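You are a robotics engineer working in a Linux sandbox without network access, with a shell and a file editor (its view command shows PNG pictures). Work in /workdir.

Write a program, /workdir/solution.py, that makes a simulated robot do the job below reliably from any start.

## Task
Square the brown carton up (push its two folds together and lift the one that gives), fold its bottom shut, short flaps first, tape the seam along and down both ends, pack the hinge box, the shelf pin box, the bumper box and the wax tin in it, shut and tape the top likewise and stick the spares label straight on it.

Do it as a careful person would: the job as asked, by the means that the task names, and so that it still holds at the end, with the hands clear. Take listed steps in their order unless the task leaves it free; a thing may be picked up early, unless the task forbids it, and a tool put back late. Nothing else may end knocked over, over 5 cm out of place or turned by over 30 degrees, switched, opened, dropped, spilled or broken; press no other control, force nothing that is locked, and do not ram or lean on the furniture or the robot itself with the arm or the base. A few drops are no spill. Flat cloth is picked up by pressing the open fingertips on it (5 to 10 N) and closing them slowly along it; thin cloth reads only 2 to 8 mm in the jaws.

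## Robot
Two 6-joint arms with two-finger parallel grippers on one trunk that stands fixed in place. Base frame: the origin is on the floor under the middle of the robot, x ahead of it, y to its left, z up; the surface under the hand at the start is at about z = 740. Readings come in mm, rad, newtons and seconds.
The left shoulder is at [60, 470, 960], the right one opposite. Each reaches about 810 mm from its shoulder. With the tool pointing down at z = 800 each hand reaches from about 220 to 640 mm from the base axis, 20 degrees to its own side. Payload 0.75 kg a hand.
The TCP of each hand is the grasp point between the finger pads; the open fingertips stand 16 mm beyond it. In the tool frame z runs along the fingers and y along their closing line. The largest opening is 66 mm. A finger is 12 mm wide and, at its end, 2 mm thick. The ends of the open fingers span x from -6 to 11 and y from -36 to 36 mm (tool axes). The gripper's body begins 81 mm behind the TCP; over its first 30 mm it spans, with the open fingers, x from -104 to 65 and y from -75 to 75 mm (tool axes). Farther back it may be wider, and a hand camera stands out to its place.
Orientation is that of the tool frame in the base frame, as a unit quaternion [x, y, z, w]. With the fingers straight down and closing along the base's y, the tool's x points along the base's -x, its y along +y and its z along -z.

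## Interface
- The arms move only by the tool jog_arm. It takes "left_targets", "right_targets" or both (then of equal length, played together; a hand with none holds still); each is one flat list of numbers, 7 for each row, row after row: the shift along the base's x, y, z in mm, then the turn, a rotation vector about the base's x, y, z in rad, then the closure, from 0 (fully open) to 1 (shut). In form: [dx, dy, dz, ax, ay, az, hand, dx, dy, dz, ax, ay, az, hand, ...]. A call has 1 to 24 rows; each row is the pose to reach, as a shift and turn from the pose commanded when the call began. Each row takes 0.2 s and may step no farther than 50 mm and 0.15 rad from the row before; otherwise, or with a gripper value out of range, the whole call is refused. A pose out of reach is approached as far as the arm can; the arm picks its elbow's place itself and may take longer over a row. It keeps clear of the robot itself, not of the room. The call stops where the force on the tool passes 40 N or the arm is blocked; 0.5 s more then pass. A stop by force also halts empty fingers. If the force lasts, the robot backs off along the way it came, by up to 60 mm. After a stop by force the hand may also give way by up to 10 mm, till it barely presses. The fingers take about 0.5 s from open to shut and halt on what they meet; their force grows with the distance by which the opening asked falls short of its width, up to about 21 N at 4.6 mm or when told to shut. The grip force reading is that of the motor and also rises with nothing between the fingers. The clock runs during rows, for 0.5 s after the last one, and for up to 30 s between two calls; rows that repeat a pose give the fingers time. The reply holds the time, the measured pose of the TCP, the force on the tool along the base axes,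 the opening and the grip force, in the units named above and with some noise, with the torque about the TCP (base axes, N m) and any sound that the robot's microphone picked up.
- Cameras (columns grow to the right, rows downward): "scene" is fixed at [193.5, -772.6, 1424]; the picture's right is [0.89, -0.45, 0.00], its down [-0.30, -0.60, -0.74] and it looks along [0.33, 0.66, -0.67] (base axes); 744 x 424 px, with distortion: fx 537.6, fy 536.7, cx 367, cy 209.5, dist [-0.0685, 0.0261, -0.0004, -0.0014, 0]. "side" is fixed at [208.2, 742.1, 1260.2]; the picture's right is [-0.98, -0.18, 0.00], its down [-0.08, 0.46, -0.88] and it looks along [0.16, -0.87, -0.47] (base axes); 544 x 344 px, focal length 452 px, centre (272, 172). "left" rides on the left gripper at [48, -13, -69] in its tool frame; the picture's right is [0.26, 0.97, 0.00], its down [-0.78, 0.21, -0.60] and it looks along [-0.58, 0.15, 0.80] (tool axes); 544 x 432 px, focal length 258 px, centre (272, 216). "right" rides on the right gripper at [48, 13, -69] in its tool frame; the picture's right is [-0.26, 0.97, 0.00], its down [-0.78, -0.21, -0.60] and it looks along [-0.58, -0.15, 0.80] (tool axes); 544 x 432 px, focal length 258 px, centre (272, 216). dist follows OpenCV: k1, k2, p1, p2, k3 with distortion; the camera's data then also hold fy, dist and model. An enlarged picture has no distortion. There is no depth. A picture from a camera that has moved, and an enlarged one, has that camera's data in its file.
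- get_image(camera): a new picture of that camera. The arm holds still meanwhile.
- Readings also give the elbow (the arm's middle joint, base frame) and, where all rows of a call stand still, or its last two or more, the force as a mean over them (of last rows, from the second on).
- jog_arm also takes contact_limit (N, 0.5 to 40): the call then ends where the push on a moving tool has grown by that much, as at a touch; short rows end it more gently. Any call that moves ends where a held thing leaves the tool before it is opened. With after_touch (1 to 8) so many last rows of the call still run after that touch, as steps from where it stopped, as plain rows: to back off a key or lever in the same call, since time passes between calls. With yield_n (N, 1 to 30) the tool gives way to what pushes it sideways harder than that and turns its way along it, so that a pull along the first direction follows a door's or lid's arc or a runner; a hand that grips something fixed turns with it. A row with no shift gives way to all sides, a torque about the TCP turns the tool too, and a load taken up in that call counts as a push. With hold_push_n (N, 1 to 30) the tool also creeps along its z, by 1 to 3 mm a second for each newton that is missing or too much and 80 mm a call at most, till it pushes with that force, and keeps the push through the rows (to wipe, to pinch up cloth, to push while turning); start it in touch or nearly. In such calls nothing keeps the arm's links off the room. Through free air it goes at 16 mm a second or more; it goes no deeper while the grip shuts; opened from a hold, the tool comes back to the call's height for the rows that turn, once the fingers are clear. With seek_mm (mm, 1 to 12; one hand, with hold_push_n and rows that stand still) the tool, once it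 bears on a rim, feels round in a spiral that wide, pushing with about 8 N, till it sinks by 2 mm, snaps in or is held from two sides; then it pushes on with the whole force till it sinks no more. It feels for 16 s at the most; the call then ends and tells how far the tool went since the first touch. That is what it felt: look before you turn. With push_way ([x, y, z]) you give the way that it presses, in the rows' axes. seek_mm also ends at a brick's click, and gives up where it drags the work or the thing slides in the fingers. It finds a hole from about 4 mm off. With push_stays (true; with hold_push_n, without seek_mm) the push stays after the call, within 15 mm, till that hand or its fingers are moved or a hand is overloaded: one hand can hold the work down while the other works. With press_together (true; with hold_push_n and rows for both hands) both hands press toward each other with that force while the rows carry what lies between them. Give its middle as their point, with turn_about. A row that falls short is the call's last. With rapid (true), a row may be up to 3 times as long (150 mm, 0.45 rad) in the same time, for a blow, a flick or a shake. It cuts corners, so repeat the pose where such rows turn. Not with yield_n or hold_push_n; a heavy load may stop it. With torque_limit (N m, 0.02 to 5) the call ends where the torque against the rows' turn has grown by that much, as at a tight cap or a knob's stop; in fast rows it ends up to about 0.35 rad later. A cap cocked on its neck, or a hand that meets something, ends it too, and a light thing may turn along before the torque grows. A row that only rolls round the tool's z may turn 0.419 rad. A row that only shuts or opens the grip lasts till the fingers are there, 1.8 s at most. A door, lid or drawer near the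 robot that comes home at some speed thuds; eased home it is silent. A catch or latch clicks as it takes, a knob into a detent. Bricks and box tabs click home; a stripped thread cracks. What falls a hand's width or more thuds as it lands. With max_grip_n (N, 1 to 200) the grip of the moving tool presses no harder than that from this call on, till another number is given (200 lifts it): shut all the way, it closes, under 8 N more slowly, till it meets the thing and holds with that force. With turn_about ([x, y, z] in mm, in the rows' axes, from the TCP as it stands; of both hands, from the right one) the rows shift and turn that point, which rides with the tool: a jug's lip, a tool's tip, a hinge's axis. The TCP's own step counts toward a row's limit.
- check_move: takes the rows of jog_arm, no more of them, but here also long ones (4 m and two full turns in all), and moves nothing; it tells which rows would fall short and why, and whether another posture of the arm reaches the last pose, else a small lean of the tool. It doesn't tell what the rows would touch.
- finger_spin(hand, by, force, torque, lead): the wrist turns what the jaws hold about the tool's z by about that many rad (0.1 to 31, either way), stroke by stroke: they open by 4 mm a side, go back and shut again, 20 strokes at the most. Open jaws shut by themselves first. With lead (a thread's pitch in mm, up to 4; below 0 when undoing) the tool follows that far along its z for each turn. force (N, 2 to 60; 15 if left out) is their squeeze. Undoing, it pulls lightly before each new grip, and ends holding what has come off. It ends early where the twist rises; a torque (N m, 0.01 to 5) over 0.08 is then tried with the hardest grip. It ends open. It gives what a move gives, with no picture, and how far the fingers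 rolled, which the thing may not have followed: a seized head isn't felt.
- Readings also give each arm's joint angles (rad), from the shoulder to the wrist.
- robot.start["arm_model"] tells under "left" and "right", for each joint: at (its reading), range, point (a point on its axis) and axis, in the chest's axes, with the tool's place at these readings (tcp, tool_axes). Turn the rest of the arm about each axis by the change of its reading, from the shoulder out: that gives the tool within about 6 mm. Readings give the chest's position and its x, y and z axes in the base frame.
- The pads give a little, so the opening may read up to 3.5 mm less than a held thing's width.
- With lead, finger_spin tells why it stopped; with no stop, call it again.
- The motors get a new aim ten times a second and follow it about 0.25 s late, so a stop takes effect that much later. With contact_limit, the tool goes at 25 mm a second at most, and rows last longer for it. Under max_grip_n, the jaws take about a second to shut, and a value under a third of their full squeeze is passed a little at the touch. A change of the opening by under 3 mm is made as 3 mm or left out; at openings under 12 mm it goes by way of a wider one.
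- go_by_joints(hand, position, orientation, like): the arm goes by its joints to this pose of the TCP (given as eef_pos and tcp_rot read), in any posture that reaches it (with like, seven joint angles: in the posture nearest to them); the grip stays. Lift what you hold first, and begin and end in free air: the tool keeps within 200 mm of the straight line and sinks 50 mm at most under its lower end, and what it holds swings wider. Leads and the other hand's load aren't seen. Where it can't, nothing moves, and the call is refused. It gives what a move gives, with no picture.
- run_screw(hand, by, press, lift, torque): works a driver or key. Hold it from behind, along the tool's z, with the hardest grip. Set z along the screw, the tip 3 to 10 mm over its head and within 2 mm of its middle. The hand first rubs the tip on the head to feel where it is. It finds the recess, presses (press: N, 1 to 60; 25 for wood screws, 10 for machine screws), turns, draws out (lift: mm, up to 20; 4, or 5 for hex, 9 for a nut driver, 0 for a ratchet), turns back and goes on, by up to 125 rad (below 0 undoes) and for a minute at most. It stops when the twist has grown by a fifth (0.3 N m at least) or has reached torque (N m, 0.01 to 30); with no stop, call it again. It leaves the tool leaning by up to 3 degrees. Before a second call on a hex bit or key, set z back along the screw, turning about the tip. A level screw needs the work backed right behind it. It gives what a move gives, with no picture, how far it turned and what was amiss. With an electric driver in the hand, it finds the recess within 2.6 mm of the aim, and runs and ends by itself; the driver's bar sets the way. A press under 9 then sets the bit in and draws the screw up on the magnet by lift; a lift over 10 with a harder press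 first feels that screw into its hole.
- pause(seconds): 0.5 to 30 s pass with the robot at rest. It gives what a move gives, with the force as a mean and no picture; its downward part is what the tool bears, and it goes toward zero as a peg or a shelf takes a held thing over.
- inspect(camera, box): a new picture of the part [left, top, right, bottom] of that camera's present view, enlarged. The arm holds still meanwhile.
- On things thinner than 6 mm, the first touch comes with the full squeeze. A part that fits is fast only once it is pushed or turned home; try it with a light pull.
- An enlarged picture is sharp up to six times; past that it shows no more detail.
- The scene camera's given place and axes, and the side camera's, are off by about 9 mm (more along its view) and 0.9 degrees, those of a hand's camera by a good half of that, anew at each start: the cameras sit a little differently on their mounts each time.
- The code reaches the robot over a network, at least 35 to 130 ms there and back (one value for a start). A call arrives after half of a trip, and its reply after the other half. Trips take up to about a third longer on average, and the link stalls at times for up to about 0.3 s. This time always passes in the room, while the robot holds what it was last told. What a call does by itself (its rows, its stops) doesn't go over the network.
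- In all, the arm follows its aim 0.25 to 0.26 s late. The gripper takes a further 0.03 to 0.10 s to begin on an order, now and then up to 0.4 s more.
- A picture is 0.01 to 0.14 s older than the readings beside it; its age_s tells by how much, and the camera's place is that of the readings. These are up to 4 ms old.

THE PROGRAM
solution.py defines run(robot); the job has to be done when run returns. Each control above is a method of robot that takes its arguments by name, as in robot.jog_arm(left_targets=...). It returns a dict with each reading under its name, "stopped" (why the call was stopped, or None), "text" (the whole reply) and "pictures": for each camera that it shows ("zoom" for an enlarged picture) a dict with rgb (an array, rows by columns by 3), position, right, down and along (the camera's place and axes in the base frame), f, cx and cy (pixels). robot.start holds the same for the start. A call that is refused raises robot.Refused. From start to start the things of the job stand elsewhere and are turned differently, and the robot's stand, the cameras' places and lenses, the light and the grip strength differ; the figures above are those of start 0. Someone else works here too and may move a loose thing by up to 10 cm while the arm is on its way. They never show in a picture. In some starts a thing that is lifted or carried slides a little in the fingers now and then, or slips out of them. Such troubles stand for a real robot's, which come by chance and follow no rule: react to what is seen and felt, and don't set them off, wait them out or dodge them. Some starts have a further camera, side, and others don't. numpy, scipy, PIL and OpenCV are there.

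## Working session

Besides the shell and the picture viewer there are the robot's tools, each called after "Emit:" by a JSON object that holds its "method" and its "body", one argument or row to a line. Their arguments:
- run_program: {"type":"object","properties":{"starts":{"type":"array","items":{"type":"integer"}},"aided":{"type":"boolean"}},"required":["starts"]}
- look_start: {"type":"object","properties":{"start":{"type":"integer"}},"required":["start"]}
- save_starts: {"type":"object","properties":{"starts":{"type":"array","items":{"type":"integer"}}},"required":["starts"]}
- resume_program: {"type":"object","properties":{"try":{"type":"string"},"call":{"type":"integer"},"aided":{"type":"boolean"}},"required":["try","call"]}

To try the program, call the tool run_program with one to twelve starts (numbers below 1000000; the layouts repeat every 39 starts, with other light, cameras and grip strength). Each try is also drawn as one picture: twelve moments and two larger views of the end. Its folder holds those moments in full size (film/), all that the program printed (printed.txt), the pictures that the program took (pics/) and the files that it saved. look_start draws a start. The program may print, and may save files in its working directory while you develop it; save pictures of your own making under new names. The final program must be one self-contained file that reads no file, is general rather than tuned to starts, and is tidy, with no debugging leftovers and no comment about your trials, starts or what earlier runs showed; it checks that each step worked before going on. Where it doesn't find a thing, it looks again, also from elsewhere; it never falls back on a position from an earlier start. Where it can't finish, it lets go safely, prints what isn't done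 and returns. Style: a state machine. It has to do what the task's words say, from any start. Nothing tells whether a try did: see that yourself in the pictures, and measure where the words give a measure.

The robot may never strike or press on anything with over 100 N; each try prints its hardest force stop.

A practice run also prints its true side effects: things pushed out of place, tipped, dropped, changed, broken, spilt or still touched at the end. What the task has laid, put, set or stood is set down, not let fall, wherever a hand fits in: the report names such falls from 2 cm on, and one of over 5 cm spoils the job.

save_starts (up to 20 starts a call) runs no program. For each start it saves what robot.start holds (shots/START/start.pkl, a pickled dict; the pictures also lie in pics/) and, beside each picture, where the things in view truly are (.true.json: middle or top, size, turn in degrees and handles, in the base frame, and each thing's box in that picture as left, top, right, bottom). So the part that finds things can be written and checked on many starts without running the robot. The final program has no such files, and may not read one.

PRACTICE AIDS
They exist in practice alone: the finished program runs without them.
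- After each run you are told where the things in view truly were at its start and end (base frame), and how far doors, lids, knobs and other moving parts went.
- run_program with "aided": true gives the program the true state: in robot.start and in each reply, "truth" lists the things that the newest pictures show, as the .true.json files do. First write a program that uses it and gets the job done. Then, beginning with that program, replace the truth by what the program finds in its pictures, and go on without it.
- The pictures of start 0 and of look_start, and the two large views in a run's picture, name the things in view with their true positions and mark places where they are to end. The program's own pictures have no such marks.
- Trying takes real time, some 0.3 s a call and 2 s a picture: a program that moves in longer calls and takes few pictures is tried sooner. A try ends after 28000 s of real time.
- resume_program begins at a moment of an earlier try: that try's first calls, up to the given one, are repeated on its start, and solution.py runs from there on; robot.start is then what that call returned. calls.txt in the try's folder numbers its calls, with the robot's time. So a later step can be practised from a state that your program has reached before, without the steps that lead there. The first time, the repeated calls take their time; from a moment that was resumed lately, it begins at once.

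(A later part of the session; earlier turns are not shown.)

```bash
cd /workdir; cat src/f_erect.py src/g_close.py
```

```text
# ------------------------------------------- squaring the carton, turning it

class Squaring(namedtuple("Squaring", "origin axes x shift flip slant")):
    """The hands' poses while the flat carton opens to an angle: the left one blocks a fold, the right one lifts the other.

    They meet the folds at x, and take the carton to the right by shift."""

    TILT = 18

    def point(self, angle, y, z):
        return self.origin + self.axes @ vec(self.x, y - self.shift * np.clip((angle - 50) / 35, 0, 1), z)

    def lifter(self, angle, out=0, up=0, depth=None):
        """One fingertip reaches below the top of the fold by depth; by default so far that the other comes to bear."""
        cos, sin = np.cos(np.radians(angle)), np.sin(np.radians(angle))
        depth = depth or np.interp(angle, (70, 84), (16, 20.4))
        y = -35 - 171 * cos - 3.7 * sin + depth * min(np.tan(np.radians(self.TILT)), cos / sin)
        return tip_at(self.point(angle, y - out, 7 + 170 * sin - depth + up),
                      self.axes @ rx(self.TILT) @ rz(90 - 90 * self.flip) @ DOWN, 3.5, -33 * self.flip)

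    def blocker(self, angle, out=0, up=0):
        azimuth, tilt = self.slant
        return tip_at(self.point(angle, 204 + out, 13 * np.sin(np.radians(tilt)) + up),
                      lean(self.axes @ rz(azimuth) @ EY, tilt) @ rz(180))


class Erecting(Preparing):
    """The states that square the carton up, stand it on an end, spin it and roll it over."""

    def lay_out(self):
        """Choose where the carton is to be squared up and where it is to stand."""
        self.station = self.choose_station(-150)
        moves = sorted(corners(np.arange(-90, 91, 15), np.arange(-30, 106, 15), (0,)), key=np.linalg.norm)
        fixed = [TRUNK, *self.feeder.boxes(), *self.gun.boxes()]
        best = -np.inf, None
        for move in moves:
            place = self.flat.place + move
            if move.any() and distances(self.flat.boxes(place)[0].points(25), fixed).min() < 12:
                continue
            mark = self.plan_squaring(place, fixed)[0] - np.linalg.norm(move) / 300
            if mark > best[0]:
                best = mark, place
            if best[0] > 0.8 - np.linalg.norm(move) / 300:
                break
        self.bench = best[1]
        return self.clear

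    def choose_station(self, y):
        """A place near this y at which the carton has room to spin."""
        wish = vec(np.clip(self.table.front + 110, 350, 385), y)
        places = corners(wish[0] + np.arange(-15, 16, 5), y + np.arange(-60, 61, 5), (TABLE + 20,))
        room = distances(places[:, None] + drum(0, 0, 152, (0,)), [*self.feeder.boxes(), *self.gun.boxes()]).min(1)
        return places[np.argmax(10 * np.minimum(room, 22) - np.linalg.norm(places[:, :2] - wish, axis=1)), :2]

    def see_carton(self, hands=HANDS):
        """Look at the carton from both sides and bring what is known of it up to date.

        Once its bottom is shut, its outline is much the same every way up; the tape tells whether it has turned."""
        guesses = [self.carton, *filter(None, [self.former])]
        for tilts, turns in (((45, 35, 55), (10, 30, -10, 50)), ((30, 20), (50, 70, 30))):
            sights = {h: [(SIDE[h] * (90 + turn_), tilt) for turn_ in turns for tilt in tilts] for h in hands}
            views = self.look(self.carton.pose()[0] + 20 * EZ, 400, sights)
            fits = [copy.copy(guess) for guess in guesses]
            marks = [guess.refit(views, self.table) for guess in fits]
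            if max(marks) > 0.7:
                marks = [mark + 0.05 * guess.taped(views, -1 if guess.floored else 1).sum() for mark, guess in zip(marks, fits)]
                marks[0] += 0.08
                vars(self.carton).update(vars(fits[np.argmax(marks)]))
                self.former, self.marks = None, marks
                return views
        raise Failure("the carton is not as it should be")

    def see_flat(self):
        centre = self.flat.pose()[0]
        views = self.look(centre, 400, {h: [(SIDE[h] * (90 + a), tilt) for tilt in (35, 45) for a in (10, 30, 50)] for h in HANDS})
        if not (self.flat.refit(views) or self.flat.search(views, self.table)):
            self.find(self.flat)

    def drag(self):
        """Slide the flat carton under the fingertips to where it can be squared up."""
        self.see_flat()
        move = (self.bench - self.flat.place) * (1, 1, 0)
        if np.linalg.norm(move) < 10:
            return self.crack
        centre, axes = self.flat.pose()

        def way(option):
            touch = tip_at(centre + axes @ vec(0, 5, 13), axes @ rz(option[0]) @ lean(-EX, option[1]), 3.5)
            return {RIGHT: [shifted(touch, 40 * EZ), touch, shifted(touch, move), shifted(touch, move + 40 * EZ)]}

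        option, postures = self.choose(itertools.product((90, 45, 0, 135), (0, 8)), way, self.obstacles(self.flat), 0)
        above, touch, there, off = way(option)[RIGHT]
        self.travel(postures, 0)
        self.place({RIGHT: shifted(touch, 8 * EZ)})
        self.move({RIGHT: [touch]}, 8, {RIGHT: [ZERO, -8 * EZ]})
        self.move({RIGHT: [there]}, 10, {RIGHT: -8 * EZ + 4 * unit(move)})
        self.move({RIGHT: [off]}, 15)
        self.flat.place = self.bench
        return self.drag

    def plan_squaring(self, place, boxes, angle=2):
        """The mark of the best way to square the carton up at a place, that way, and the postures to begin in."""
        origin, axes = self.flat.pose(place)
        tube = Carton()
        for shift in (0, 30, 60, 90, 120):
            tube.place, tube.shear = vec(*(origin + axes @ vec(0, 146 - shift, 0))[:2], place[2]), 135
            if min(distances(box.points(30), boxes).min() for box in tube.boxes()) > 12:
                break
        best = -np.inf, None, None
        for x in (-10, -25, 8):
            lifts = []
            for flip in (1, -1):
                plan = Squaring(origin, axes, x, shift, flip, None)
                way = [plan.lifter(angle, 12, 50), plan.lifter(angle, 12, 4), *map(plan.lifter, np.linspace(angle + 8, 135, 6))]
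                lifts.append((*self.rate(RIGHT, way, boxes, 0), plan))
            lift_mark, lift, plan = max(lifts, key=lambda result: result[0])
            if lift_mark <= best[0]:
                continue
            for slant in ((0, 25), (20, 25), (0, 30), (20, 30), (35, 30), (20, 35), (35, 35)):
                plan = plan._replace(slant=slant)
                way = [plan.blocker(0, 8, 50), plan.blocker(0, 8), plan.blocker(90), plan.blocker(90, 90, 90)]
                mark, block = self.rate(LEFT, way, boxes, 1)
                if min(lift_mark, mark) > max(best[0], -0.3):
                    best = min(lift_mark, mark), plan, {LEFT: block[0], RIGHT: lift[0]}
                if best[0] > 0.8:
                    return best
        return best

    def reach_folds(self, angle):
        """Set the left fingertips on the table beside one fold, with the right hand over the other."""
        _, plan, postures = self.plan_squaring(self.flat.place if angle == 2 else self.bench,
                                               self.obstacles(self.flat, self.carton), angle)
        if not plan:
            raise Failure("the hands cannot get at the carton's folds")
        self.arms[LEFT].grip, self.arms[RIGHT].grip = 1, 0
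        self.travel(postures)
        self.place({LEFT: plan.blocker(0, 8, 6), RIGHT: plan.lifter(angle, 12, 9 if angle == 2 else 0)})
        self.move({LEFT: [plan.blocker(0, 8)]}, 4, {LEFT: [ZERO, -8 * EZ]})
        return plan

    def push_folds(self, plan, stages, up=0, depth=None):
        """Go through stages: angle, gap, push along the carton, and how hard the left and the right hand press down."""
        along = plan.axes[:, 1]
        return self.move({LEFT: [plan.blocker(a, gap) for a, gap, *_ in stages[1:]],
                          RIGHT: [plan.lifter(a, gap, up, depth) for a, gap, *_ in stages[1:]]}, 7,
                         {LEFT: [-f * along - z * EZ for *_, f, z, _ in stages], RIGHT: [f * along - z * EZ for *_, f, _, z in stages]})

    def crack(self):
        """Push the folds together and lift the one that gives. Lying flat, it gives only to a push at mid thickness."""
        plan = self.reach_folds(2)
        self.move({RIGHT: [plan.lifter(2, 12, 0, 12)]}, 4, {RIGHT: [ZERO, -5 * EZ]})
        up = self.pose(RIGHT)[0][2] - self.arms[RIGHT].aim[0][2] + (0, -1.5, 1.5, -3, 0.7)[self.failures["crack"] % 5]
        self.place({RIGHT: plan.lifter(2, 8, up, 3.5)}, 1, 3)
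        give = max(abs(np.diff([arm.lead(arm.q, k * plan.axes[:, 1])[0] for k in (0, 1)])[0]) for arm in self.arms.values())
        push = min(16, 0.105 / give)
        stages = [(2, 8, 0, 8, 0), *((2, 0, f, 10, 0) for f in np.linspace(2, push, 5))]
        stopped = self.push_folds(plan, stages, up, 3.5)
        span = apart(*map(self.pose, HANDS))[0]
        stages = [stages[-1], *((a, 0, push, 10, 0) for a in (6, 10, 16)), (22, 0, 0.8 * push, 8, 0), (30, 0, 0.6 * push, 6, 0)]
        opened = not (stopped or self.push_folds(plan, stages, up, 3.5)) and 8 < span - apart(*map(self.pose, HANDS))[0] < 24
        stages = [stages[-1], *((a, 0, 7, 5, 0) for a in (40, 50, 60, 50, 40))] if opened else [(30, 0, 0, 3, 0)]
        self.push_folds(plan, [*stages, (30, 0, 3, 3, 0), *((a, 4, 0, 2, 0) for a in (22, 12, 5)[:1 if opened else 3])], up, 3.5)
        self.move({h: [shifted(self.pose(h), SIDE[h] * 20 * plan.axes[:, 1] + z * EZ) for z in (3, 60)] for h in HANDS})
        if not opened:
            raise Failure("the carton does not open")
        self.carton.place, self.carton.shear, self.flat.place = self.flat.place, 16, None
        return self.assess

    def square(self):
        """Push on, and bend the walls so far past square that they spring back to square."""
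        carton = self.carton
        self.bench = carton.place - rz(carton.place[2]) @ vec(0, 84 - 85 * np.cos(np.radians(carton.shear)), 0)
        plan = self.reach_folds(carton.shear)
        angles = np.linspace(carton.shear, 82, 8)
        self.push_folds(plan, [(angles[0], 8, 0, 8, 0), *((a, 0, 7, 5, 0) for a in angles), (87, 0, 6, 3, 7), (92, 0, 6, 3, 15)])
        self.move({LEFT: [plan.blocker(90, 25, 25), plan.blocker(90, 90, 90)]})
        self.withdraw(LEFT)
        self.move({RIGHT: [plan.lifter(a) for a in range(99, 135, 7)]}, 10, {RIGHT: 5 * plan.axes[:, 1] - 14 * EZ})
        self.wait(10)
        self.move({RIGHT: [plan.lifter(a, 0, 4) for a in range(127, 70, -7)]}, 12, free=False)
        self.move({RIGHT: [plan.lifter(72, 15, 20), plan.lifter(72, 20, 70)]})
        carton.place, carton.shear = vec(*plan.point(90, 75, 0)[:2], carton.place[2]), 86
        return self.assess

    def spin(self):
        """Give the standing carton a quarter turn: two fingertips push opposite walls."""
        carton = self.carton
        across = carton.place[2] < -45
        start, end = carton.place + vec(0, 0, 90) * across, vec(*self.station, -90)
        half, lever = (124, 60) if across else (89, 90)
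        height, shares = carton.pose()[0][2] + 30, np.linspace(0, 1, 10)

        def at(h, style, k, out=0, up=0):
            x, y, yaw = start + k * (end - start)
            point = vec(x, y, height + up) + SIDE[h] * rz(yaw) @ vec(-half - out - np.interp(yaw, (-45, 0), (0, 8)), lever, 0)
            return tip_at(point, lean(rz(style[0]) @ EY * SIDE[h], style[1]), -3)

        def way(h, style):
            return [at(h, style, 0, 20, 65), at(h, style, 0, 18), *(at(h, style, k) for k in shares),
                    at(h, style, 1, 20), at(h, style, 1, 20, 65)]

        ways, postures = {}, {}
        for h in HANDS:
            styles = itertools.product((2 - 6 * SIDE[h], -12 * SIDE[h], 8 * SIDE[h]), (50, 42, 58, 35))
            style, posture = self.choose(styles, lambda style: {h: way(h, style)}, self.obstacles(carton), 1)
            ways[h], postures[h] = way(h, style), posture[h]
        self.travel(postures, 1)
        self.place({h: ways[h][1] for h in HANDS}, 3)
        self.former, carton.place = copy.copy(carton), vec(*self.station, 0 if across else -90)
        pushes = [ZERO, *(rz(-90 * k) @ EX * (0.5 + 1.5 * carton.floored) for k in shares), ZERO]
        self.move({h: ways[h][2:-1] for h in HANDS}, 12, {h: SIDE[h] * np.array(pushes) for h in HANDS})
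        self.move({h: ways[h][-1:] for h in HANDS})
        if across:
            self.pressed = self.pressed[::-1]
        return self.assess

    def shift(self):
        """Clamp the standing carton by its ends and slide it to its station."""
        carton = self.carton
        start, goal, height = carton.place, vec(*self.station, 0), carton.pose()[0][2] + 32

        def at(h, slant, k, out=0, up=0):
            x, y, yaw = start + k * (goal - start)
            back = SIDE[h] * rz(yaw) @ EY
            return tip_at(vec(x, y, height + up) + (124 + out) * back, lean(back, slant), -6)

        def ways(slant):
            return {h: [at(h, slant, 0, 30, 70), at(h, slant, 0, 14), at(h, slant, 1), at(h, slant, 1, 30, 70)] for h in HANDS}

        slant, postures = self.choose((76, 68, 58), ways, self.obstacles(carton), 0)
        stages = [(0, 0, 0), (0, 0, 0), (0, 0, 3), (0, 0, 7), (1, 0, 7), (1, 0, 7), (1, 0, 3), (1, 0, 0), (1, 4, 0), (1, 20, 0)]
        drag = (0.5 + carton.floored) * unit((goal - start) * (1, 1, 0))
        self.travel(postures, 0)
        self.place({h: way[1] for h, way in ways(slant).items()})
        self.move({h: [at(h, slant, k, out) for k, out, _ in stages[1:]] for h in HANDS}, 8,
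                  {h: [-SIDE[h] * f * EY + drag * k * (f > 0) for k, _, f in stages] for h in HANDS})
        carton.place = goal
        self.move({h: way[-1:] for h, way in ways(slant).items()})
        return self.assess

    def roll(self):
        """Clamp the carton by its ends and roll it away from the robot, so that its open end faces the robot."""
        carton = self.carton
        start, fixed = carton.place, self.obstacles(carton)

        def pose(goal, angle, lift=0):
            x, y, yaw = start + angle / 90 * (goal - start)
            t = np.radians(angle)
            return vec(x, y, TABLE + 89 * np.sin(t) + 136 * np.cos(t) + lift), rz(yaw) @ ry(angle)

        def at(h, option, angle, lift=0, out=0):
            goal, twist, slant = option
            back = SIDE[h] * EY
            return held(pose(goal, angle, lift), tip_at(vec(-30, 0, 0) + (124 + out) * back, ry(-twist) @ lean(back, slant), -6))

        def ways(option):
            return {h: [shifted(at(h, option, 0, 0, 30), 60 * EZ), at(h, option, 0, 0, 14), *(at(h, option, a, 14) for a in (0, 30, 60, 90)),
                        at(h, option, 90, -2, 22), shifted(at(h, option, 90, 0, 40), 90 * EZ)] for h in HANDS}

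        def room(goal):
            body = Box.spanning((-89, 89), (-124, 124), (-136, 53)).points(30)
            return min(distances(p + body @ R.T, fixed).min() for p, R in (pose(goal, a) for a in (30, 60, 90)))

        def ease(goal):
            rolled.place = goal
            return min(self.plan_standing(rolled, station)[0], 0.8)

        rolled, station = Carton(), self.choose_station(-155)
        rolled.floored = True
        goals = [goal for goal in corners((460, 435, 410), start[1] + vec(0, -25, 25), (0,)) if room(goal) > 10]
        goals = sorted(goals, key=ease, reverse=True)[:3]
        option, postures = self.choose(((goal, twist, slant) for slant in (76, 72) for goal in goals for twist in (45, 60, 30)),
                                       ways, fixed, 0)

        def squeeze(stages, step):
            self.move({h: [at(h, option, *stage[:3]) for stage in stages[1:]] for h in HANDS}, step,
                      {h: [-SIDE[h] * f * EY + 0.6 * (lift > 0) * EZ for _, lift, _, f in stages] for h in HANDS})

        self.travel(postures, 0)
        self.place({h: way[1] for h, way in ways(option).items()})
        squeeze([(0, 0, 0, f) for f in (0, 0, 3, 6, 9)], 6)
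        squeeze([(a, 14, 0, 9) for a in (0, *range(0, 91, 10))], 15)
        squeeze([(90, 14, 0, 9), *((90, -2, out, f) for out, f in ((0, 9), (0, 6.5), (0, 4), (0, 2), (0, 0), (3, 0), (8, 0), (22, 0)))], 6)
        self.former, self.station, rolled.place = copy.copy(carton), station, option[0]
        vars(carton).update(vars(rolled))
        self.move({h: way[-1:] for h, way in ways(option).items()})
        return self.assess

    def plan_standing(self, carton, station):
        """The mark of the best way to pinch a lying carton's upper flap and swing it up, that way, and the posture to begin in."""
        start, yaw, shear = carton.pose()[0], carton.place[2], np.radians(carton.shear)
        rise, boxes = 52.5 if carton.floored else 136, self.obstacles(self.carton)
        best = -1, None, None
        for skew, y, flip in itertools.product((25, 40, 10, 55), (0, -25), (1, -1)):
            def at(angle, lift=0, depth=115):
                k, t = angle / 90, np.radians(angle)
                centre = vec(*(start[:2] + k * (station - start[:2])), TABLE + 89 * np.cos(t) + rise * np.sin(t) + lift)
                hold = vec(86.5 * np.sin(shear), y - 86.5 * np.cos(shear), depth), frame(rx(skew) @ -EZ, flip * EX)
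                return held((centre, rz(yaw * (1 - k)) @ ry(angle - 90)), hold)

            way = [at(0, depth=170), at(0), *(at(a, 22) for a in range(10, 81, 10)), at(90, 14), at(90), at(90, depth=175)]
            mark, Q = self.rate(RIGHT, way, boxes, 0.3)
            if mark > best[0]:
                best = mark, way, Q[0]
            if mark > 0.85:
                break
        return best

    def stand(self):
        """Pinch the upper flap of the lying carton and swing it up, so that the carton stands on its other end."""
        carton, arm = self.carton, self.arms[RIGHT]
        mark, way, posture = self.plan_standing(carton, self.station)
        if mark < -0.1:
            raise Failure("the hand cannot get at the carton's upper flap")
        before, grasp, *swing, down, off = way
        self.park(LEFT)
        self.travel({RIGHT: posture}, 0.3)
        self.place({RIGHT: before})
        self.place({RIGHT: grasp}, step=20)
        self.grip({RIGHT: 1})
        self.former, arm.load = copy.copy(carton), 1.2 * EZ
        carton.lying, carton.place = False, vec(*self.station, 0)
        self.move({RIGHT: [*swing, down]}, 15)
        arm.load = ZERO
        self.grip({RIGHT: 0.5})
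        self.move({RIGHT: [off]})
        return self.assess


# ------------------------------------------------------ folding the flaps shut

class Folding(Erecting):
    """The states that move the flaps of the end that is up."""

    def short_flap(self, hand, angle, slant, off=0):
        """The hand's pose as it bends its short flap to an angle, and the way that it pushes."""
        axes, cos, sin = self.carton.pose()[1], np.cos(np.radians(angle)), np.sin(np.radians(angle))
        side = SIDE[hand] * axes[:, 1]
        out = cos * side + sin * EZ
        tip = self.carton.point(0, SIDE[hand] * 122, 46) + 50 * (cos * EZ - sin * side) + (3 + off) * out
        R = lean(side, np.interp(angle, (0, 90, 150), (slant, 35, 16)))
        return tip_at(tip, R, np.interp(angle, (20, 60), (-6, 10))), -out

    def short_angle(self, hand):
        """How far the hand's fingertips have bent their short flap."""
        (p, R), (centre, axes) = self.pose(hand), self.carton.pose()
        _, y, z = (p + R @ vec(10, 0, 16) - centre) @ axes
        return np.degrees(np.arctan2(122 - SIDE[hand] * y, z - 46)) + 3

    def fold_short(self):
        """Bend both short flaps so far in that they spring back to level."""
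        wanted = 150 + 4 * self.failures["fold_long"]

        def ways(slant, angles=range(0, 160, 26)):
            return {h: [shifted(self.short_flap(h, 0, slant, 40)[0], 60 * EZ), self.short_flap(h, 0, slant, 14)[0],
                        *(self.short_flap(h, a, slant)[0] for a in angles)] for h in HANDS}

        def bend(start, end):
            steps = {h: [self.short_flap(h, a, slant) for a in np.linspace(start[h], end[h], 12)] for h in HANDS}
            self.move({h: [pose for pose, _ in steps[h][1:]] for h in HANDS}, 12,
                      {h: [3.5 * (end[h] > start[h]) * way for _, way in steps[h]] for h in HANDS})

        slant, postures = self.choose((50, 42, 58, 35), ways, self.obstacles(self.carton), 0.85)
        self.travel(postures, 0.85)
        self.place({h: way[1] for h, way in ways(slant).items()}, 3)
        ends = dict.fromkeys(HANDS, wanted + 3)
        bend(dict.fromkeys(HANDS, 0), ends)
        if min(map(self.short_angle, HANDS)) < wanted:
            starts, ends = ends, {h: ends[h] + np.clip(wanted + 2 - self.short_angle(h), 0.1, 15) for h in HANDS}
            bend(starts, ends)
        reached = min(map(self.short_angle, HANDS))
        self.wait(10)
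        bend(ends, dict.fromkeys(HANDS, 60))
        self.move({h: [shifted(self.arms[h].aim, SIDE[h] * 50 * EY + 70 * EZ)] for h in HANDS})
        if reached < wanted - 8:
            raise Failure("a short flap does not go in far enough")
        self.carton.short = vec(90, 90)
        return self.assess

    def long_flap(self, hand, angle, style, off=0):
        """The hand's pose as it bends its long flap to an angle, and the force that this takes."""
        far, slant, skew = style
        axes, t = self.carton.pose()[1], np.radians(angle)
        cos, sin, side = np.cos(t), np.sin(t), (1 if hand == far else -1) * axes[:, 0]
        reach, skew = np.interp(angle, (0, 60, 90), (74, 70, 62)), np.radians(np.interp(angle, (0, 45, 90), (skew, 20, 8)))
        if angle < 0:  # under the edge of a flap that leans out
            x, z = 94 - 85 * sin + off, 39.5 + 85 * cos
        else:
            x, z = 87 - reach * sin + (2 + off + 5 * cos) * cos, 50.5 + reach * cos + (2 + off) * sin
        R = lean(np.sin(skew) * side + SIDE[hand] * np.cos(skew) * axes[:, 1], slant)
        force = np.interp(angle, (0, 60, 90), (3, 4, 9)) * (-cos * side - sin * EZ)
        return tip_at(self.carton.point(0, 0, z) + x * side, R, np.interp(angle, (20, 60), (3, 10))), force

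    def flare(self):
        """Bend both long flaps out, so that a hand finds room in the mouth."""
        carton = self.carton
        angles = np.linspace(0, 85, 12)

        def at(h, style, angle, off=0, up=0):
            far, slant, y = style
            axes, cos, sin = carton.pose()[1], np.cos(np.radians(angle)), np.sin(np.radians(angle))
            side = (1 if h == far else -1) * axes[:, 0]
            inward = sin * EZ - cos * side
            tip = carton.point(0, SIDE[h] * y, 50.5 + up) + 87 * side + 68 * (sin * side + cos * EZ) + (2 + off + 6 * cos) * inward
            return tip_at(tip, lean(SIDE[h] * axes[:, 1], slant), np.interp(angle, (20, 60), (3, 10))), -3 * inward

        def ways(style):
            return {h: [at(h, style, 0, 14, 60)[0], at(h, style, 0, 14)[0], *(at(h, style, a)[0] for a in angles[::2]),
                        at(h, style, 85)[0]] for h in HANDS}

        styles = [(far, slant, y) for y in (10, 35) for slant in (35, 45, 25) for far in (RIGHT, LEFT)]
        style, postures = self.choose(styles, ways, [*self.obstacles(carton), *carton.boxes()[6:]], 0.85)
        self.travel(postures, 0.85)
        self.place({h: way[1] for h, way in ways(style).items()}, 3)
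        self.move({h: [at(h, style, a)[0] for a in angles] for h in HANDS}, 12,
                  {h: [ZERO, *(at(h, style, a)[1] for a in angles)] for h in HANDS})
        self.wait(10)
        self.move({h: [*(at(h, style, a)[0] for a in (70, 55, 40)), at(h, style, 35, 15, 60)[0]] for h in HANDS}, 15, free=False)
        carton.long = vec(-50, -50)
        return self.assess

    def on_seam(self, hand, x, y, z=0, roll=0, finger=0):
        """The hand's pose with its fingertips on the shut flaps; rolled, with only the one at this y of the tool."""
        axes = self.carton.pose()[1]
        return tip_at(self.carton.point(x, y, 52.5 + z), axes @ ry(roll) @ lean(SIDE[hand] * EY, 55), 10, finger)

    def fold_long(self):
        """Fold both long flaps down, and leave the left hand astride the seam."""
        first = min(self.carton.long.min() - 12, 0) if self.carton.long.min() < -8 else 0
        angles = np.linspace(first, 90, int((90 - first) / 7.5) + 1)

        def ways(style):
            return {h: [shifted(self.long_flap(h, first, style, 20)[0], 60 * EZ), self.long_flap(h, first, style, 12)[0],
                        *(self.long_flap(h, a, style)[0] for a in (*angles[::3], 90))] for h in HANDS}

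        styles = [(far, slant, skew) for skew in (28, 15) for slant in (55, 63, 45) for far in (RIGHT, LEFT)]
        style, postures = self.choose(styles, ways, self.obstacles(self.carton), 0.85)
        self.travel(postures, 0.85)
        self.place({h: way[1] for h, way in ways(style).items()}, 3)
        for part in (angles[angles < 48], angles[angles > 40]):
            steps = {h: [self.long_flap(h, a, style) for a in part] for h in HANDS}
            stopped = self.move({h: [pose for pose, _ in steps[h][1:]] for h in HANDS}, 12,
                                {h: [force for _, force in steps[h]] for h in HANDS})
            if stopped or max(apart(self.pose(h), self.arms[h].aim)[0] for h in HANDS) > 24:
                self.move({h: [self.long_flap(h, a, style, 12)[0] for a in (min(part[-1] - 40, 45), 0)] for h in HANDS}, 12, free=False)
                self.carton.short = vec(75, 75)
                raise Failure("the long flaps jam")
        side = 1 if style[0] == RIGHT else -1
        self.move({LEFT: [self.on_seam(LEFT, -28 * side, 55, 0, -12 * side, -5 * side)], RIGHT: [self.on_seam(RIGHT, 28 * side, -30)]},
                  12, {LEFT: -9 * EZ, RIGHT: -10 * EZ})
        for opening in (28, 46, 66):  # one finger keeps its flap down while the other passes over the seam
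            self.arms[LEFT].grip = closure(opening)
            self.move({LEFT: [self.on_seam(LEFT, -33 * side, 55, 0, -12 * side, -opening / 2 * side)]}, 10, {LEFT: -9 * EZ})
        self.move({LEFT: [self.on_seam(LEFT, 0, 55)]}, 8, {LEFT: [-9 * EZ, -18 * EZ]})
        self.lift_off({RIGHT: [25 * EZ, vec(0, -100, 110)]}, 25)
        self.carton.long, self.tape[:], self.pressed[:] = vec(90, 90), False, 0
        return self.fetch_gun
```

```bash
cd /workdir; cat src/h_tape.py src/i_pack.py src/j_label.py
```

```text
# --------------------------------------------------------------------- taping

class Taping(Folding):
    """The states that lay the tape. A strip runs up the right wall and past the middle of the seam."""

    def hold_seam(self):
        """Set the left hand astride the seam."""
        way = [self.on_seam(LEFT, 0, 85, 70), self.on_seam(LEFT, 0, 55, 8), self.on_seam(LEFT, 0, 55)]
        self.travel(self.choose([0], lambda _: {LEFT: way})[1], 0)
        self.place({LEFT: way[1]}, 3)
        self.move({LEFT: way[2:]}, 4, {LEFT: [ZERO, -18 * EZ]})
        return self.fetch_gun

    def gun_swung(self, place, pitch, hold, lift=0):
        """The hand's pose as the gun is tipped up on its nose at a place."""
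        nose = held(self.gun.pose(place), (Gun.NOSE, np.eye(3)))
        point = Gun.GRIP + pitch / hold[3] * (hold[:3] - Gun.GRIP)
        return held(held(shifted(nose, lift * EZ), (-ry(pitch) @ Gun.NOSE, ry(pitch))), self.gun.hand((*point, pitch)))

    def fetch_gun(self):
        """Take the gun by its handle. Its nose stays down as it is lifted, so it swings in the jaws."""
        gun, arm = self.gun, self.arms[RIGHT]
        self.see_carton([RIGHT])
        if self.carton.long.min() < 82:
            raise Failure("the long flaps are not held down")

        def way(twist):
            poses = [self.gun_swung(gun.place, pitch, Gun.HOLD) for pitch in (0, 12, 25, 37, 50)]
            poses = [shifted(poses[0], 150 * EZ), shifted(poses[0], 45 * EZ), *poses, shifted(poses[-1], 60 * EZ)]
            return {RIGHT: [(p, rz(twist) @ R) for p, R in poses]}

        for _ in range(3):
            twist, postures = self.choose((0, 4, -4, 8, -8), way, self.obstacles(gun), 0.1)
            self.travel(postures, 0.1)
            if self.confirm(gun, self.view(RIGHT)):
                break
        else:
            raise Failure("the tape gun does not stay in its place")
        if gun.home is None or np.linalg.norm((gun.place - gun.home)[:2]) > 30:
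            gun.home = gun.place
        high, above, grasp, *up = way(twist)[RIGHT]
        self.place({RIGHT: above})
        self.place({RIGHT: grasp}, 2, 1, step=15)
        self.grip({RIGHT: 1})
        if not 16 < self.opening(RIGHT) < 27:
            self.grip({RIGHT: 0})
            self.move({RIGHT: [high]})
            raise Failure("the tape gun is not in the grip")
        gun.place, gun.hold, arm.load = None, Gun.HOLD, 3 * EZ
        self.move({RIGHT: up}, 18)
        return self.lay_tape

    def check_gun(self):
        """Bring up to date how the gun sits in the jaws."""
        if not 16 < self.opening(RIGHT) < 27:
            self.arms[RIGHT].unload()
            self.gun.place, self.gun.hold = self.gun.home, None
            self.grip({RIGHT: 0})
            raise Failure("the tape gun has left the grip")
        self.gun.refit_hold(self.view(RIGHT))
        p, R = self.gun.hand()
        self.arms[RIGHT].carried = (np.vstack([box.points(35) for box in self.gun.bulk[1:]]) - p) @ R

    def roller_at(self, y, z, slant=None):
        """The hand's pose with the roller at y and so high over the flaps; at the wall the gun lies as level as the table allows."""
        roller = self.carton.point(0, y, 52.5 + z)
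        if slant is None:
            slant = min(78, 60.2 + np.degrees(np.arcsin(np.clip((roller[2] - TABLE - 57) / 120, -1, 1))))
        R = self.carton.pose()[1] @ rx(slant) @ np.column_stack([-EZ, -EY, -EX])
        return held((roller - R @ Gun.ROLLER, R), self.gun.hand())

    def press_on(self, pieces, way, forces):
        """Press the roller on one piece after another, at two spots and ever harder until tape is heard to come off.

        Between the pieces it is eased, as rolling under load drags the carton along."""
        for i, spots in pieces.items():
            for force, spot in itertools.product(forces, spots):
                self.move({RIGHT: [shifted(spot, -3 * way), spot, spot]}, 4, {RIGHT: np.outer((0, 0, 0.6, 1), force * way)})
                if self.heard("rip"):
                    forces = [f for f in forces if f >= force - 2]
                    self.pressed[i] += Carton.PIECES[i][1] != 0  # on a wall in the shade, the sound tells more than the look
                    break
            self.pressed[i] += 1

    def lay_tape(self):
        carton, at, toward = self.carton, self.roller_at, self.carton.pose()[1][:, 1]
        bare = {i: piece for i, piece in enumerate(Carton.PIECES[:10]) if not self.tape[i]}
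        wall, seam = {i: z for i, (_, z) in bare.items() if z}, {i: y for i, (y, z) in bare.items() if not z}
        self.check_gun()
        way = [at(-215, 30, 45), at(-175, -42), at(-136, -42), at(-136, -10), at(-112, 28, 15), at(14, 13, 15)]
        self.travel(self.choose([0], lambda _: {RIGHT: way}, [TRUNK])[1])
        astray = (self.on_seam(LEFT, 0, 55)[0] - self.pose(LEFT)[0]) * EX
        self.move({LEFT: [shifted(self.arms[LEFT].aim, astray / 2 - 2 * EZ)]}, 2, {LEFT: -24 * EZ})
        if wall:
            self.check_gun()
            self.move({RIGHT: [at(-175, min(wall.values()))]}, 20)
            self.place({RIGHT: at(-146, min(wall.values()))})
            self.press_on({i: [at(-136, z), at(-136, z + 5)] for i, z in wall.items()}, toward, (4.5, 6, 7.5))
            carton.place[:2] += toward[:2] * np.clip((self.pose(RIGHT)[0] - self.arms[RIGHT].aim[0]) @ toward - 1, 0, 20)
            self.move({RIGHT: [at(-152, max(wall.values()) + 5), at(-150, 0), at(-140, 30, 45)]}, 15)
        if seam:
            self.move({RIGHT: [at(min(seam.values()), 30, 15)]}, 15)
            self.check_gun()
            self.place({RIGHT: at(min(seam.values()) - 2, 21, 15)}, step=5)
            self.press_on({i: [at(y - 2, 13, 15), at(y + 5, 13, 15)] for i, y in seam.items()}, -EZ, (6, 8, 10, 13))
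            self.move({RIGHT: [shifted(self.pose(RIGHT), 30 * EZ), at(-20, 140, 15)]}, 22)
        self.move({RIGHT: [at(-200, 100, 15)]}, 25)
        return self.return_gun

    def return_gun(self):
        """Set the gun's nose down, and lay it over on its side where it was."""
        gun, arm = self.gun, self.arms[RIGHT]
        self.check_gun()

        def way(twist):
            place, swing = gun.home + vec(0, 0, twist), gun.hold[3]
            return {RIGHT: [self.gun_swung(place, swing, gun.hold, 70),
                            *(self.gun_swung(place, k * swing, gun.hold) for k in (1, 0.75, 0.5, 0.25, 0))]}

        twist, postures = self.choose((0, 4, -4, 8, -8), way, [TRUNK])
        self.travel(postures)
        self.check_gun()
        self.move({RIGHT: way(twist)[RIGHT][1:]}, 15, free=False)
        gun.place, gun.hold = gun.home + vec(0, 0, twist), None
        arm.unload()
        self.move({RIGHT: [arm.aim]}, free=False)
        self.grip({RIGHT: 0.2})
        self.move({RIGHT: [shifted(arm.aim, 150 * EZ)]})
        self.confirm(gun, self.view(RIGHT))
        self.lift_off({LEFT: [20 * EZ, vec(0, 65, 90)]})
        return self.assess


# --------------------------------------------------------------------- packing

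class Packing(Taping):
    """The states that pack the goods. They are stacked under the seam, clear of the short flaps as these are bent in."""

    STACK = ((15, 0), (47, 40), (-21, 40), (-19, 70))  # for each good: its x in the carton, and its height over the floor

    def unpacked(self):
        return [good for good in self.goods if good not in self.packed]

    def slot(self, good, twist):
        """A good's pose in the stack."""
        x, z = self.STACK[self.goods.index(good)]
        return held(self.carton.pose(), (vec(x, 0, z - 48.8), rz(twist)))

    def descent(self, good, hold, twist):
        """The hand's way from over the mouth down to a good's slot."""
        p, R = self.slot(good, twist)
        return [held((vec(*p[:2], TABLE + 200), R), hold), held((p, R), hold)]

    def ascent(self, good, hold, place=None):
        """The hand's way up with a good, at last leaning toward its shoulder."""
        p, R = held(good.pose(place), hold)
        tilt = turn(0.35 * np.cross(EZ, unit((self.arms[RIGHT].shoulder - p) * (1, 1, 0))))
        return [(p, R), (p + 95 * EZ, R), (p + 210 * EZ, tilt @ R)]

    def entries(self, good):
        """The holds and twists with which the right hand finds room in the carton, and their marks."""
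        found, boxes = [], self.obstacles(good)
        for hold in self.holds(good):
            twist = heading(hold[1][:, 1] * (1, -1, 1)) + 90
            if abs(hold[1][2, 1]) < 0.05:
                found += [(self.rate(RIGHT, self.descent(good, hold, t), boxes, closure(good.size[1] + 10))[0], hold, t)
                          for t in (twist, twist + 180)]
        best = max(mark for mark, *_ in found)
        return [entry for entry in found if entry[0] > max(0, min(0.6, best - 0.2))]

    def plan_packing(self, good, entries, place):
        """The mark of the best way to pack a good from a place, its hold and twist, and the posture to begin in."""
        best, boxes = (-1, None, None, None), self.obstacles(good)
        for _, hold, twist in entries:
            way = [*self.approach(good, hold, place), *self.ascent(good, hold, place), self.descent(good, hold, twist)[0]]
            mark, Q = self.rate(RIGHT, way, boxes, closure(good.size[1] + 18))
            if mark > best[0]:
                best = mark, hold, twist, Q[0]
            if mark > 0.8:
                break
        return best

    def relay(self):
        """With the left hand, bring the next good to where the right one can take it."""
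        good = self.unpacked()[0]
        entries, wall = self.entries(good), self.carton.point(0, 124, 0)[1]
        places = self.free_places(good, np.arange(240, 440, 25), wall + vec(85, 100, 115),
                                  [good.place[2]] if good.is_round else range(0, 360, 30))
        rated = []
        for place in sorted(places, key=lambda place: np.linalg.norm(place[:2] - (280, wall)) + abs(wrap(place[2], 180)) / 2):
            rated.append((self.plan_packing(good, entries, place)[0], place))
            if sum(mark > 0.7 for mark, _ in rated) >= 8:
                break
        places = [place for mark, place in sorted(rated, key=lambda item: -min(item[0], 0.7)) if mark > 0.2]
        if self.transfer(LEFT, good, places[:20]):
            return self.pack
        for other in sorted(self.unpacked()[1:], key=lambda other: np.linalg.norm((other.place - good.place)[:2])):
            room = [Box.spanning((0, 700), (-500, wall + 190), (TABLE, TABLE + 100)),
                    Box.spanning((-110, 110), (-110, 110), (0, 100)).moved(*good.pose())]
            places = self.free_places(other, np.arange(220, 500, 20), np.arange(110, 440, 20), [other.place[2]], room)
            if distances(other.boxes()[0].points(15), room).min() < 0 and self.transfer(LEFT, other, places[:40]):
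                return self.relay
        raise Failure(f"the {good.name} cannot be brought within reach")

    def pack(self):
        """Set the next good on the stack."""
        good = self.unpacked()[0]
        mark, hold, twist, posture = self.plan_packing(good, self.entries(good), good.place)
        if mark < 0.05:
            return self.relay
        self.make_way(RIGHT)
        self.travel({RIGHT: posture}, 0)
        if not self.confirm(good, self.view(RIGHT)):
            return self.pack
        way, (over, down) = self.ascent(good, hold), self.descent(good, hold, twist)
        self.take(RIGHT, good, hold)
        self.carry([*way[1:], over], 25)
        self.place({RIGHT: over}, 3)
        self.place({RIGHT: shifted(down, 8 * EZ)}, step=20)
        self.move({RIGHT: [shifted(down, -EZ)]}, 4, free=False)
        p, R = self.slot(good, twist)
        good.foot = p[2]
        self.let_go((*p[:2], heading(R[:, 0])), [shifted(down, 45 * EZ), over])
        if not good.refit(self.look(p, 330, {RIGHT: itertools.product((-120, -90, -150), (15, 22))})):
            raise Failure(f"the {good.name} does not show in the carton")
        self.packed.append(good)
        if not self.unpacked():
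            self.things = [thing for thing in self.things if thing not in self.goods]
        return self.assess


# ------------------------------------------------------------------- labelling

class Labelling(Packing):
    """The states that stick the label on the near long flap, with its long side along the seam."""

    def label_laid(self, angle=0, up=0):
        """The label's pose on the carton, tipped up on its far end."""
        end = held(self.carton.pose(), (vec(-43, -50, 52.5 + up), rz(-90)))
        return held(end, (ry(angle) @ vec(-57, 0, 0), ry(angle)))

    def laying(self, hold):
        """The left hand's way down with the label, which droops, so that its far end touches first."""
        tip, axes = hold[0] + hold[1] @ vec(2, 0, 16), self.label_laid()[1] @ hold[1]
        return [tip_at(held(self.label_laid(angle, up), (tip, axes))[0], axes, 2)
                for angle, up in ((36, 60), (36, 18), (36, 3), (25, 3), (12, 3), (0, 3))]

    def fetch_label(self):
        """Pinch the label by the end that stands out, and peel it off the feeder."""
        label, feeder = self.label, self.feeder
        self.make_way(LEFT)
        views = self.look(feeder.pose()[0] + 75 * EZ, 230, {LEFT: itertools.product((150, 120, 180), (30, 40, 50))})
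        if not feeder.refit(views):
            self.find(feeder)
            return self.fetch_label
        if not label.refit(views, [feeder.place + rz(feeder.place[2]) @ vec(-26, 0, 0)]):
            raise Failure("the label is not on its feeder")

        def hold(option):
            skew, flip, slant = option
            return tip_at(vec(-44, 0, -1), lean(rz(skew) @ -EX, slant) @ rz(90 * flip), 2)

        def way(option):
            p, R = held(shifted(label.pose(), Label.HEIGHT * EZ), hold(option))
            back = label.pose()[1] @ -EX
            return {LEFT: [(p + out * back + up * EZ, R) for out, up in ((45, 70), (38, 6), (0, 0), (13, 25), (33, 70), (60, 130))]
                    + self.laying(hold(option))[:2]}

        options = [(skew, flip, slant) for skew in (0, -15, -30, -45) for slant in (72, 66) for flip in (1, -1)]
        option, postures = self.choose(options, way, self.obstacles(feeder), 0.55)
        _, before, grasp, *away, high, _ = way(option)[LEFT]
        self.travel(postures, 0.55)
        self.place({LEFT: before})
        self.place({LEFT: grasp}, 1.5, step=15)
        self.grip({LEFT: 1})
        label.hold = hold(option)
        self.move({LEFT: away[:1]}, 6)
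        self.move({LEFT: away[1:]}, 12)
        self.move({LEFT: [high]}, 25)
        return self.stick_label

    def stick_label(self):
        """Lay the label down from its far end, let go of it, and dab it on."""
        label, axes = self.label, self.carton.pose()[1]

        def dab(y, up=0):
            return tip_at(self.label_laid()[0] + axes @ vec(0, y, up), lean(-axes[:, 1], 30))

        def press(y):
            self.move({RIGHT: [dab(y, 9), dab(y), dab(y)]}, 7, {RIGHT: np.outer((0, 0, -2, -6), EZ)})

        self.place({LEFT: self.laying(label.hold)[0]})
        views = self.look(self.label_laid(36, 60)[0], 260, {RIGHT: itertools.product((-90, -110, -70), (30, 38, 46))})
        if not label.refit_hold(views, self.pose(LEFT)):
            label.hold = None
            raise Failure("the label is not in the grip")
        self.place({LEFT: self.laying(label.hold)[1]})
        way = [dab(-130, 110), dab(-42, 9), dab(45)]
        self.travel(self.choose([0], lambda _: {RIGHT: way}, self.obstacles(self.carton))[1], 0.3)
        self.move({LEFT: self.laying(label.hold)[2:]}, 6, free=False)
        self.place({RIGHT: dab(-42, 15)})
        press(-42)
        press(-15)
        p, R = self.arms[LEFT].aim
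        self.arms[LEFT].grip = 0.85
        self.move({LEFT: [(p + 3 * EZ, R), (p + 4 * EZ, R), (p + 30 * axes[:, 1] + 6 * EZ, R)]}, 5, free=False)
        label.hold, label.stuck = None, True
        self.move({LEFT: [(p + 120 * axes[:, 1] + 80 * EZ, R)]})
        for y in (10, 30, 48):
            self.move({RIGHT: [shifted(self.arms[RIGHT].aim, 9 * EZ)]}, 9, free=False)
            press(y)
        self.move({RIGHT: [dab(48, 30), dab(-100, 110)]})
        return self.assess

    def label_skew(self):
        """How far the label on the carton is turned from the seam."""
        label, (p, R) = self.label, self.label_laid()
        label.foot = p[2] - Label.HEIGHT
        if not label.refit(self.look(p, 280, {RIGHT: itertools.product((-90, -120), (20, 30))}), [(*p[:2], heading(R[:, 0]))]):
            raise Failure("the label does not show on the carton")
        return wrap(label.place[2] - heading(R[:, 0]), 180)
```

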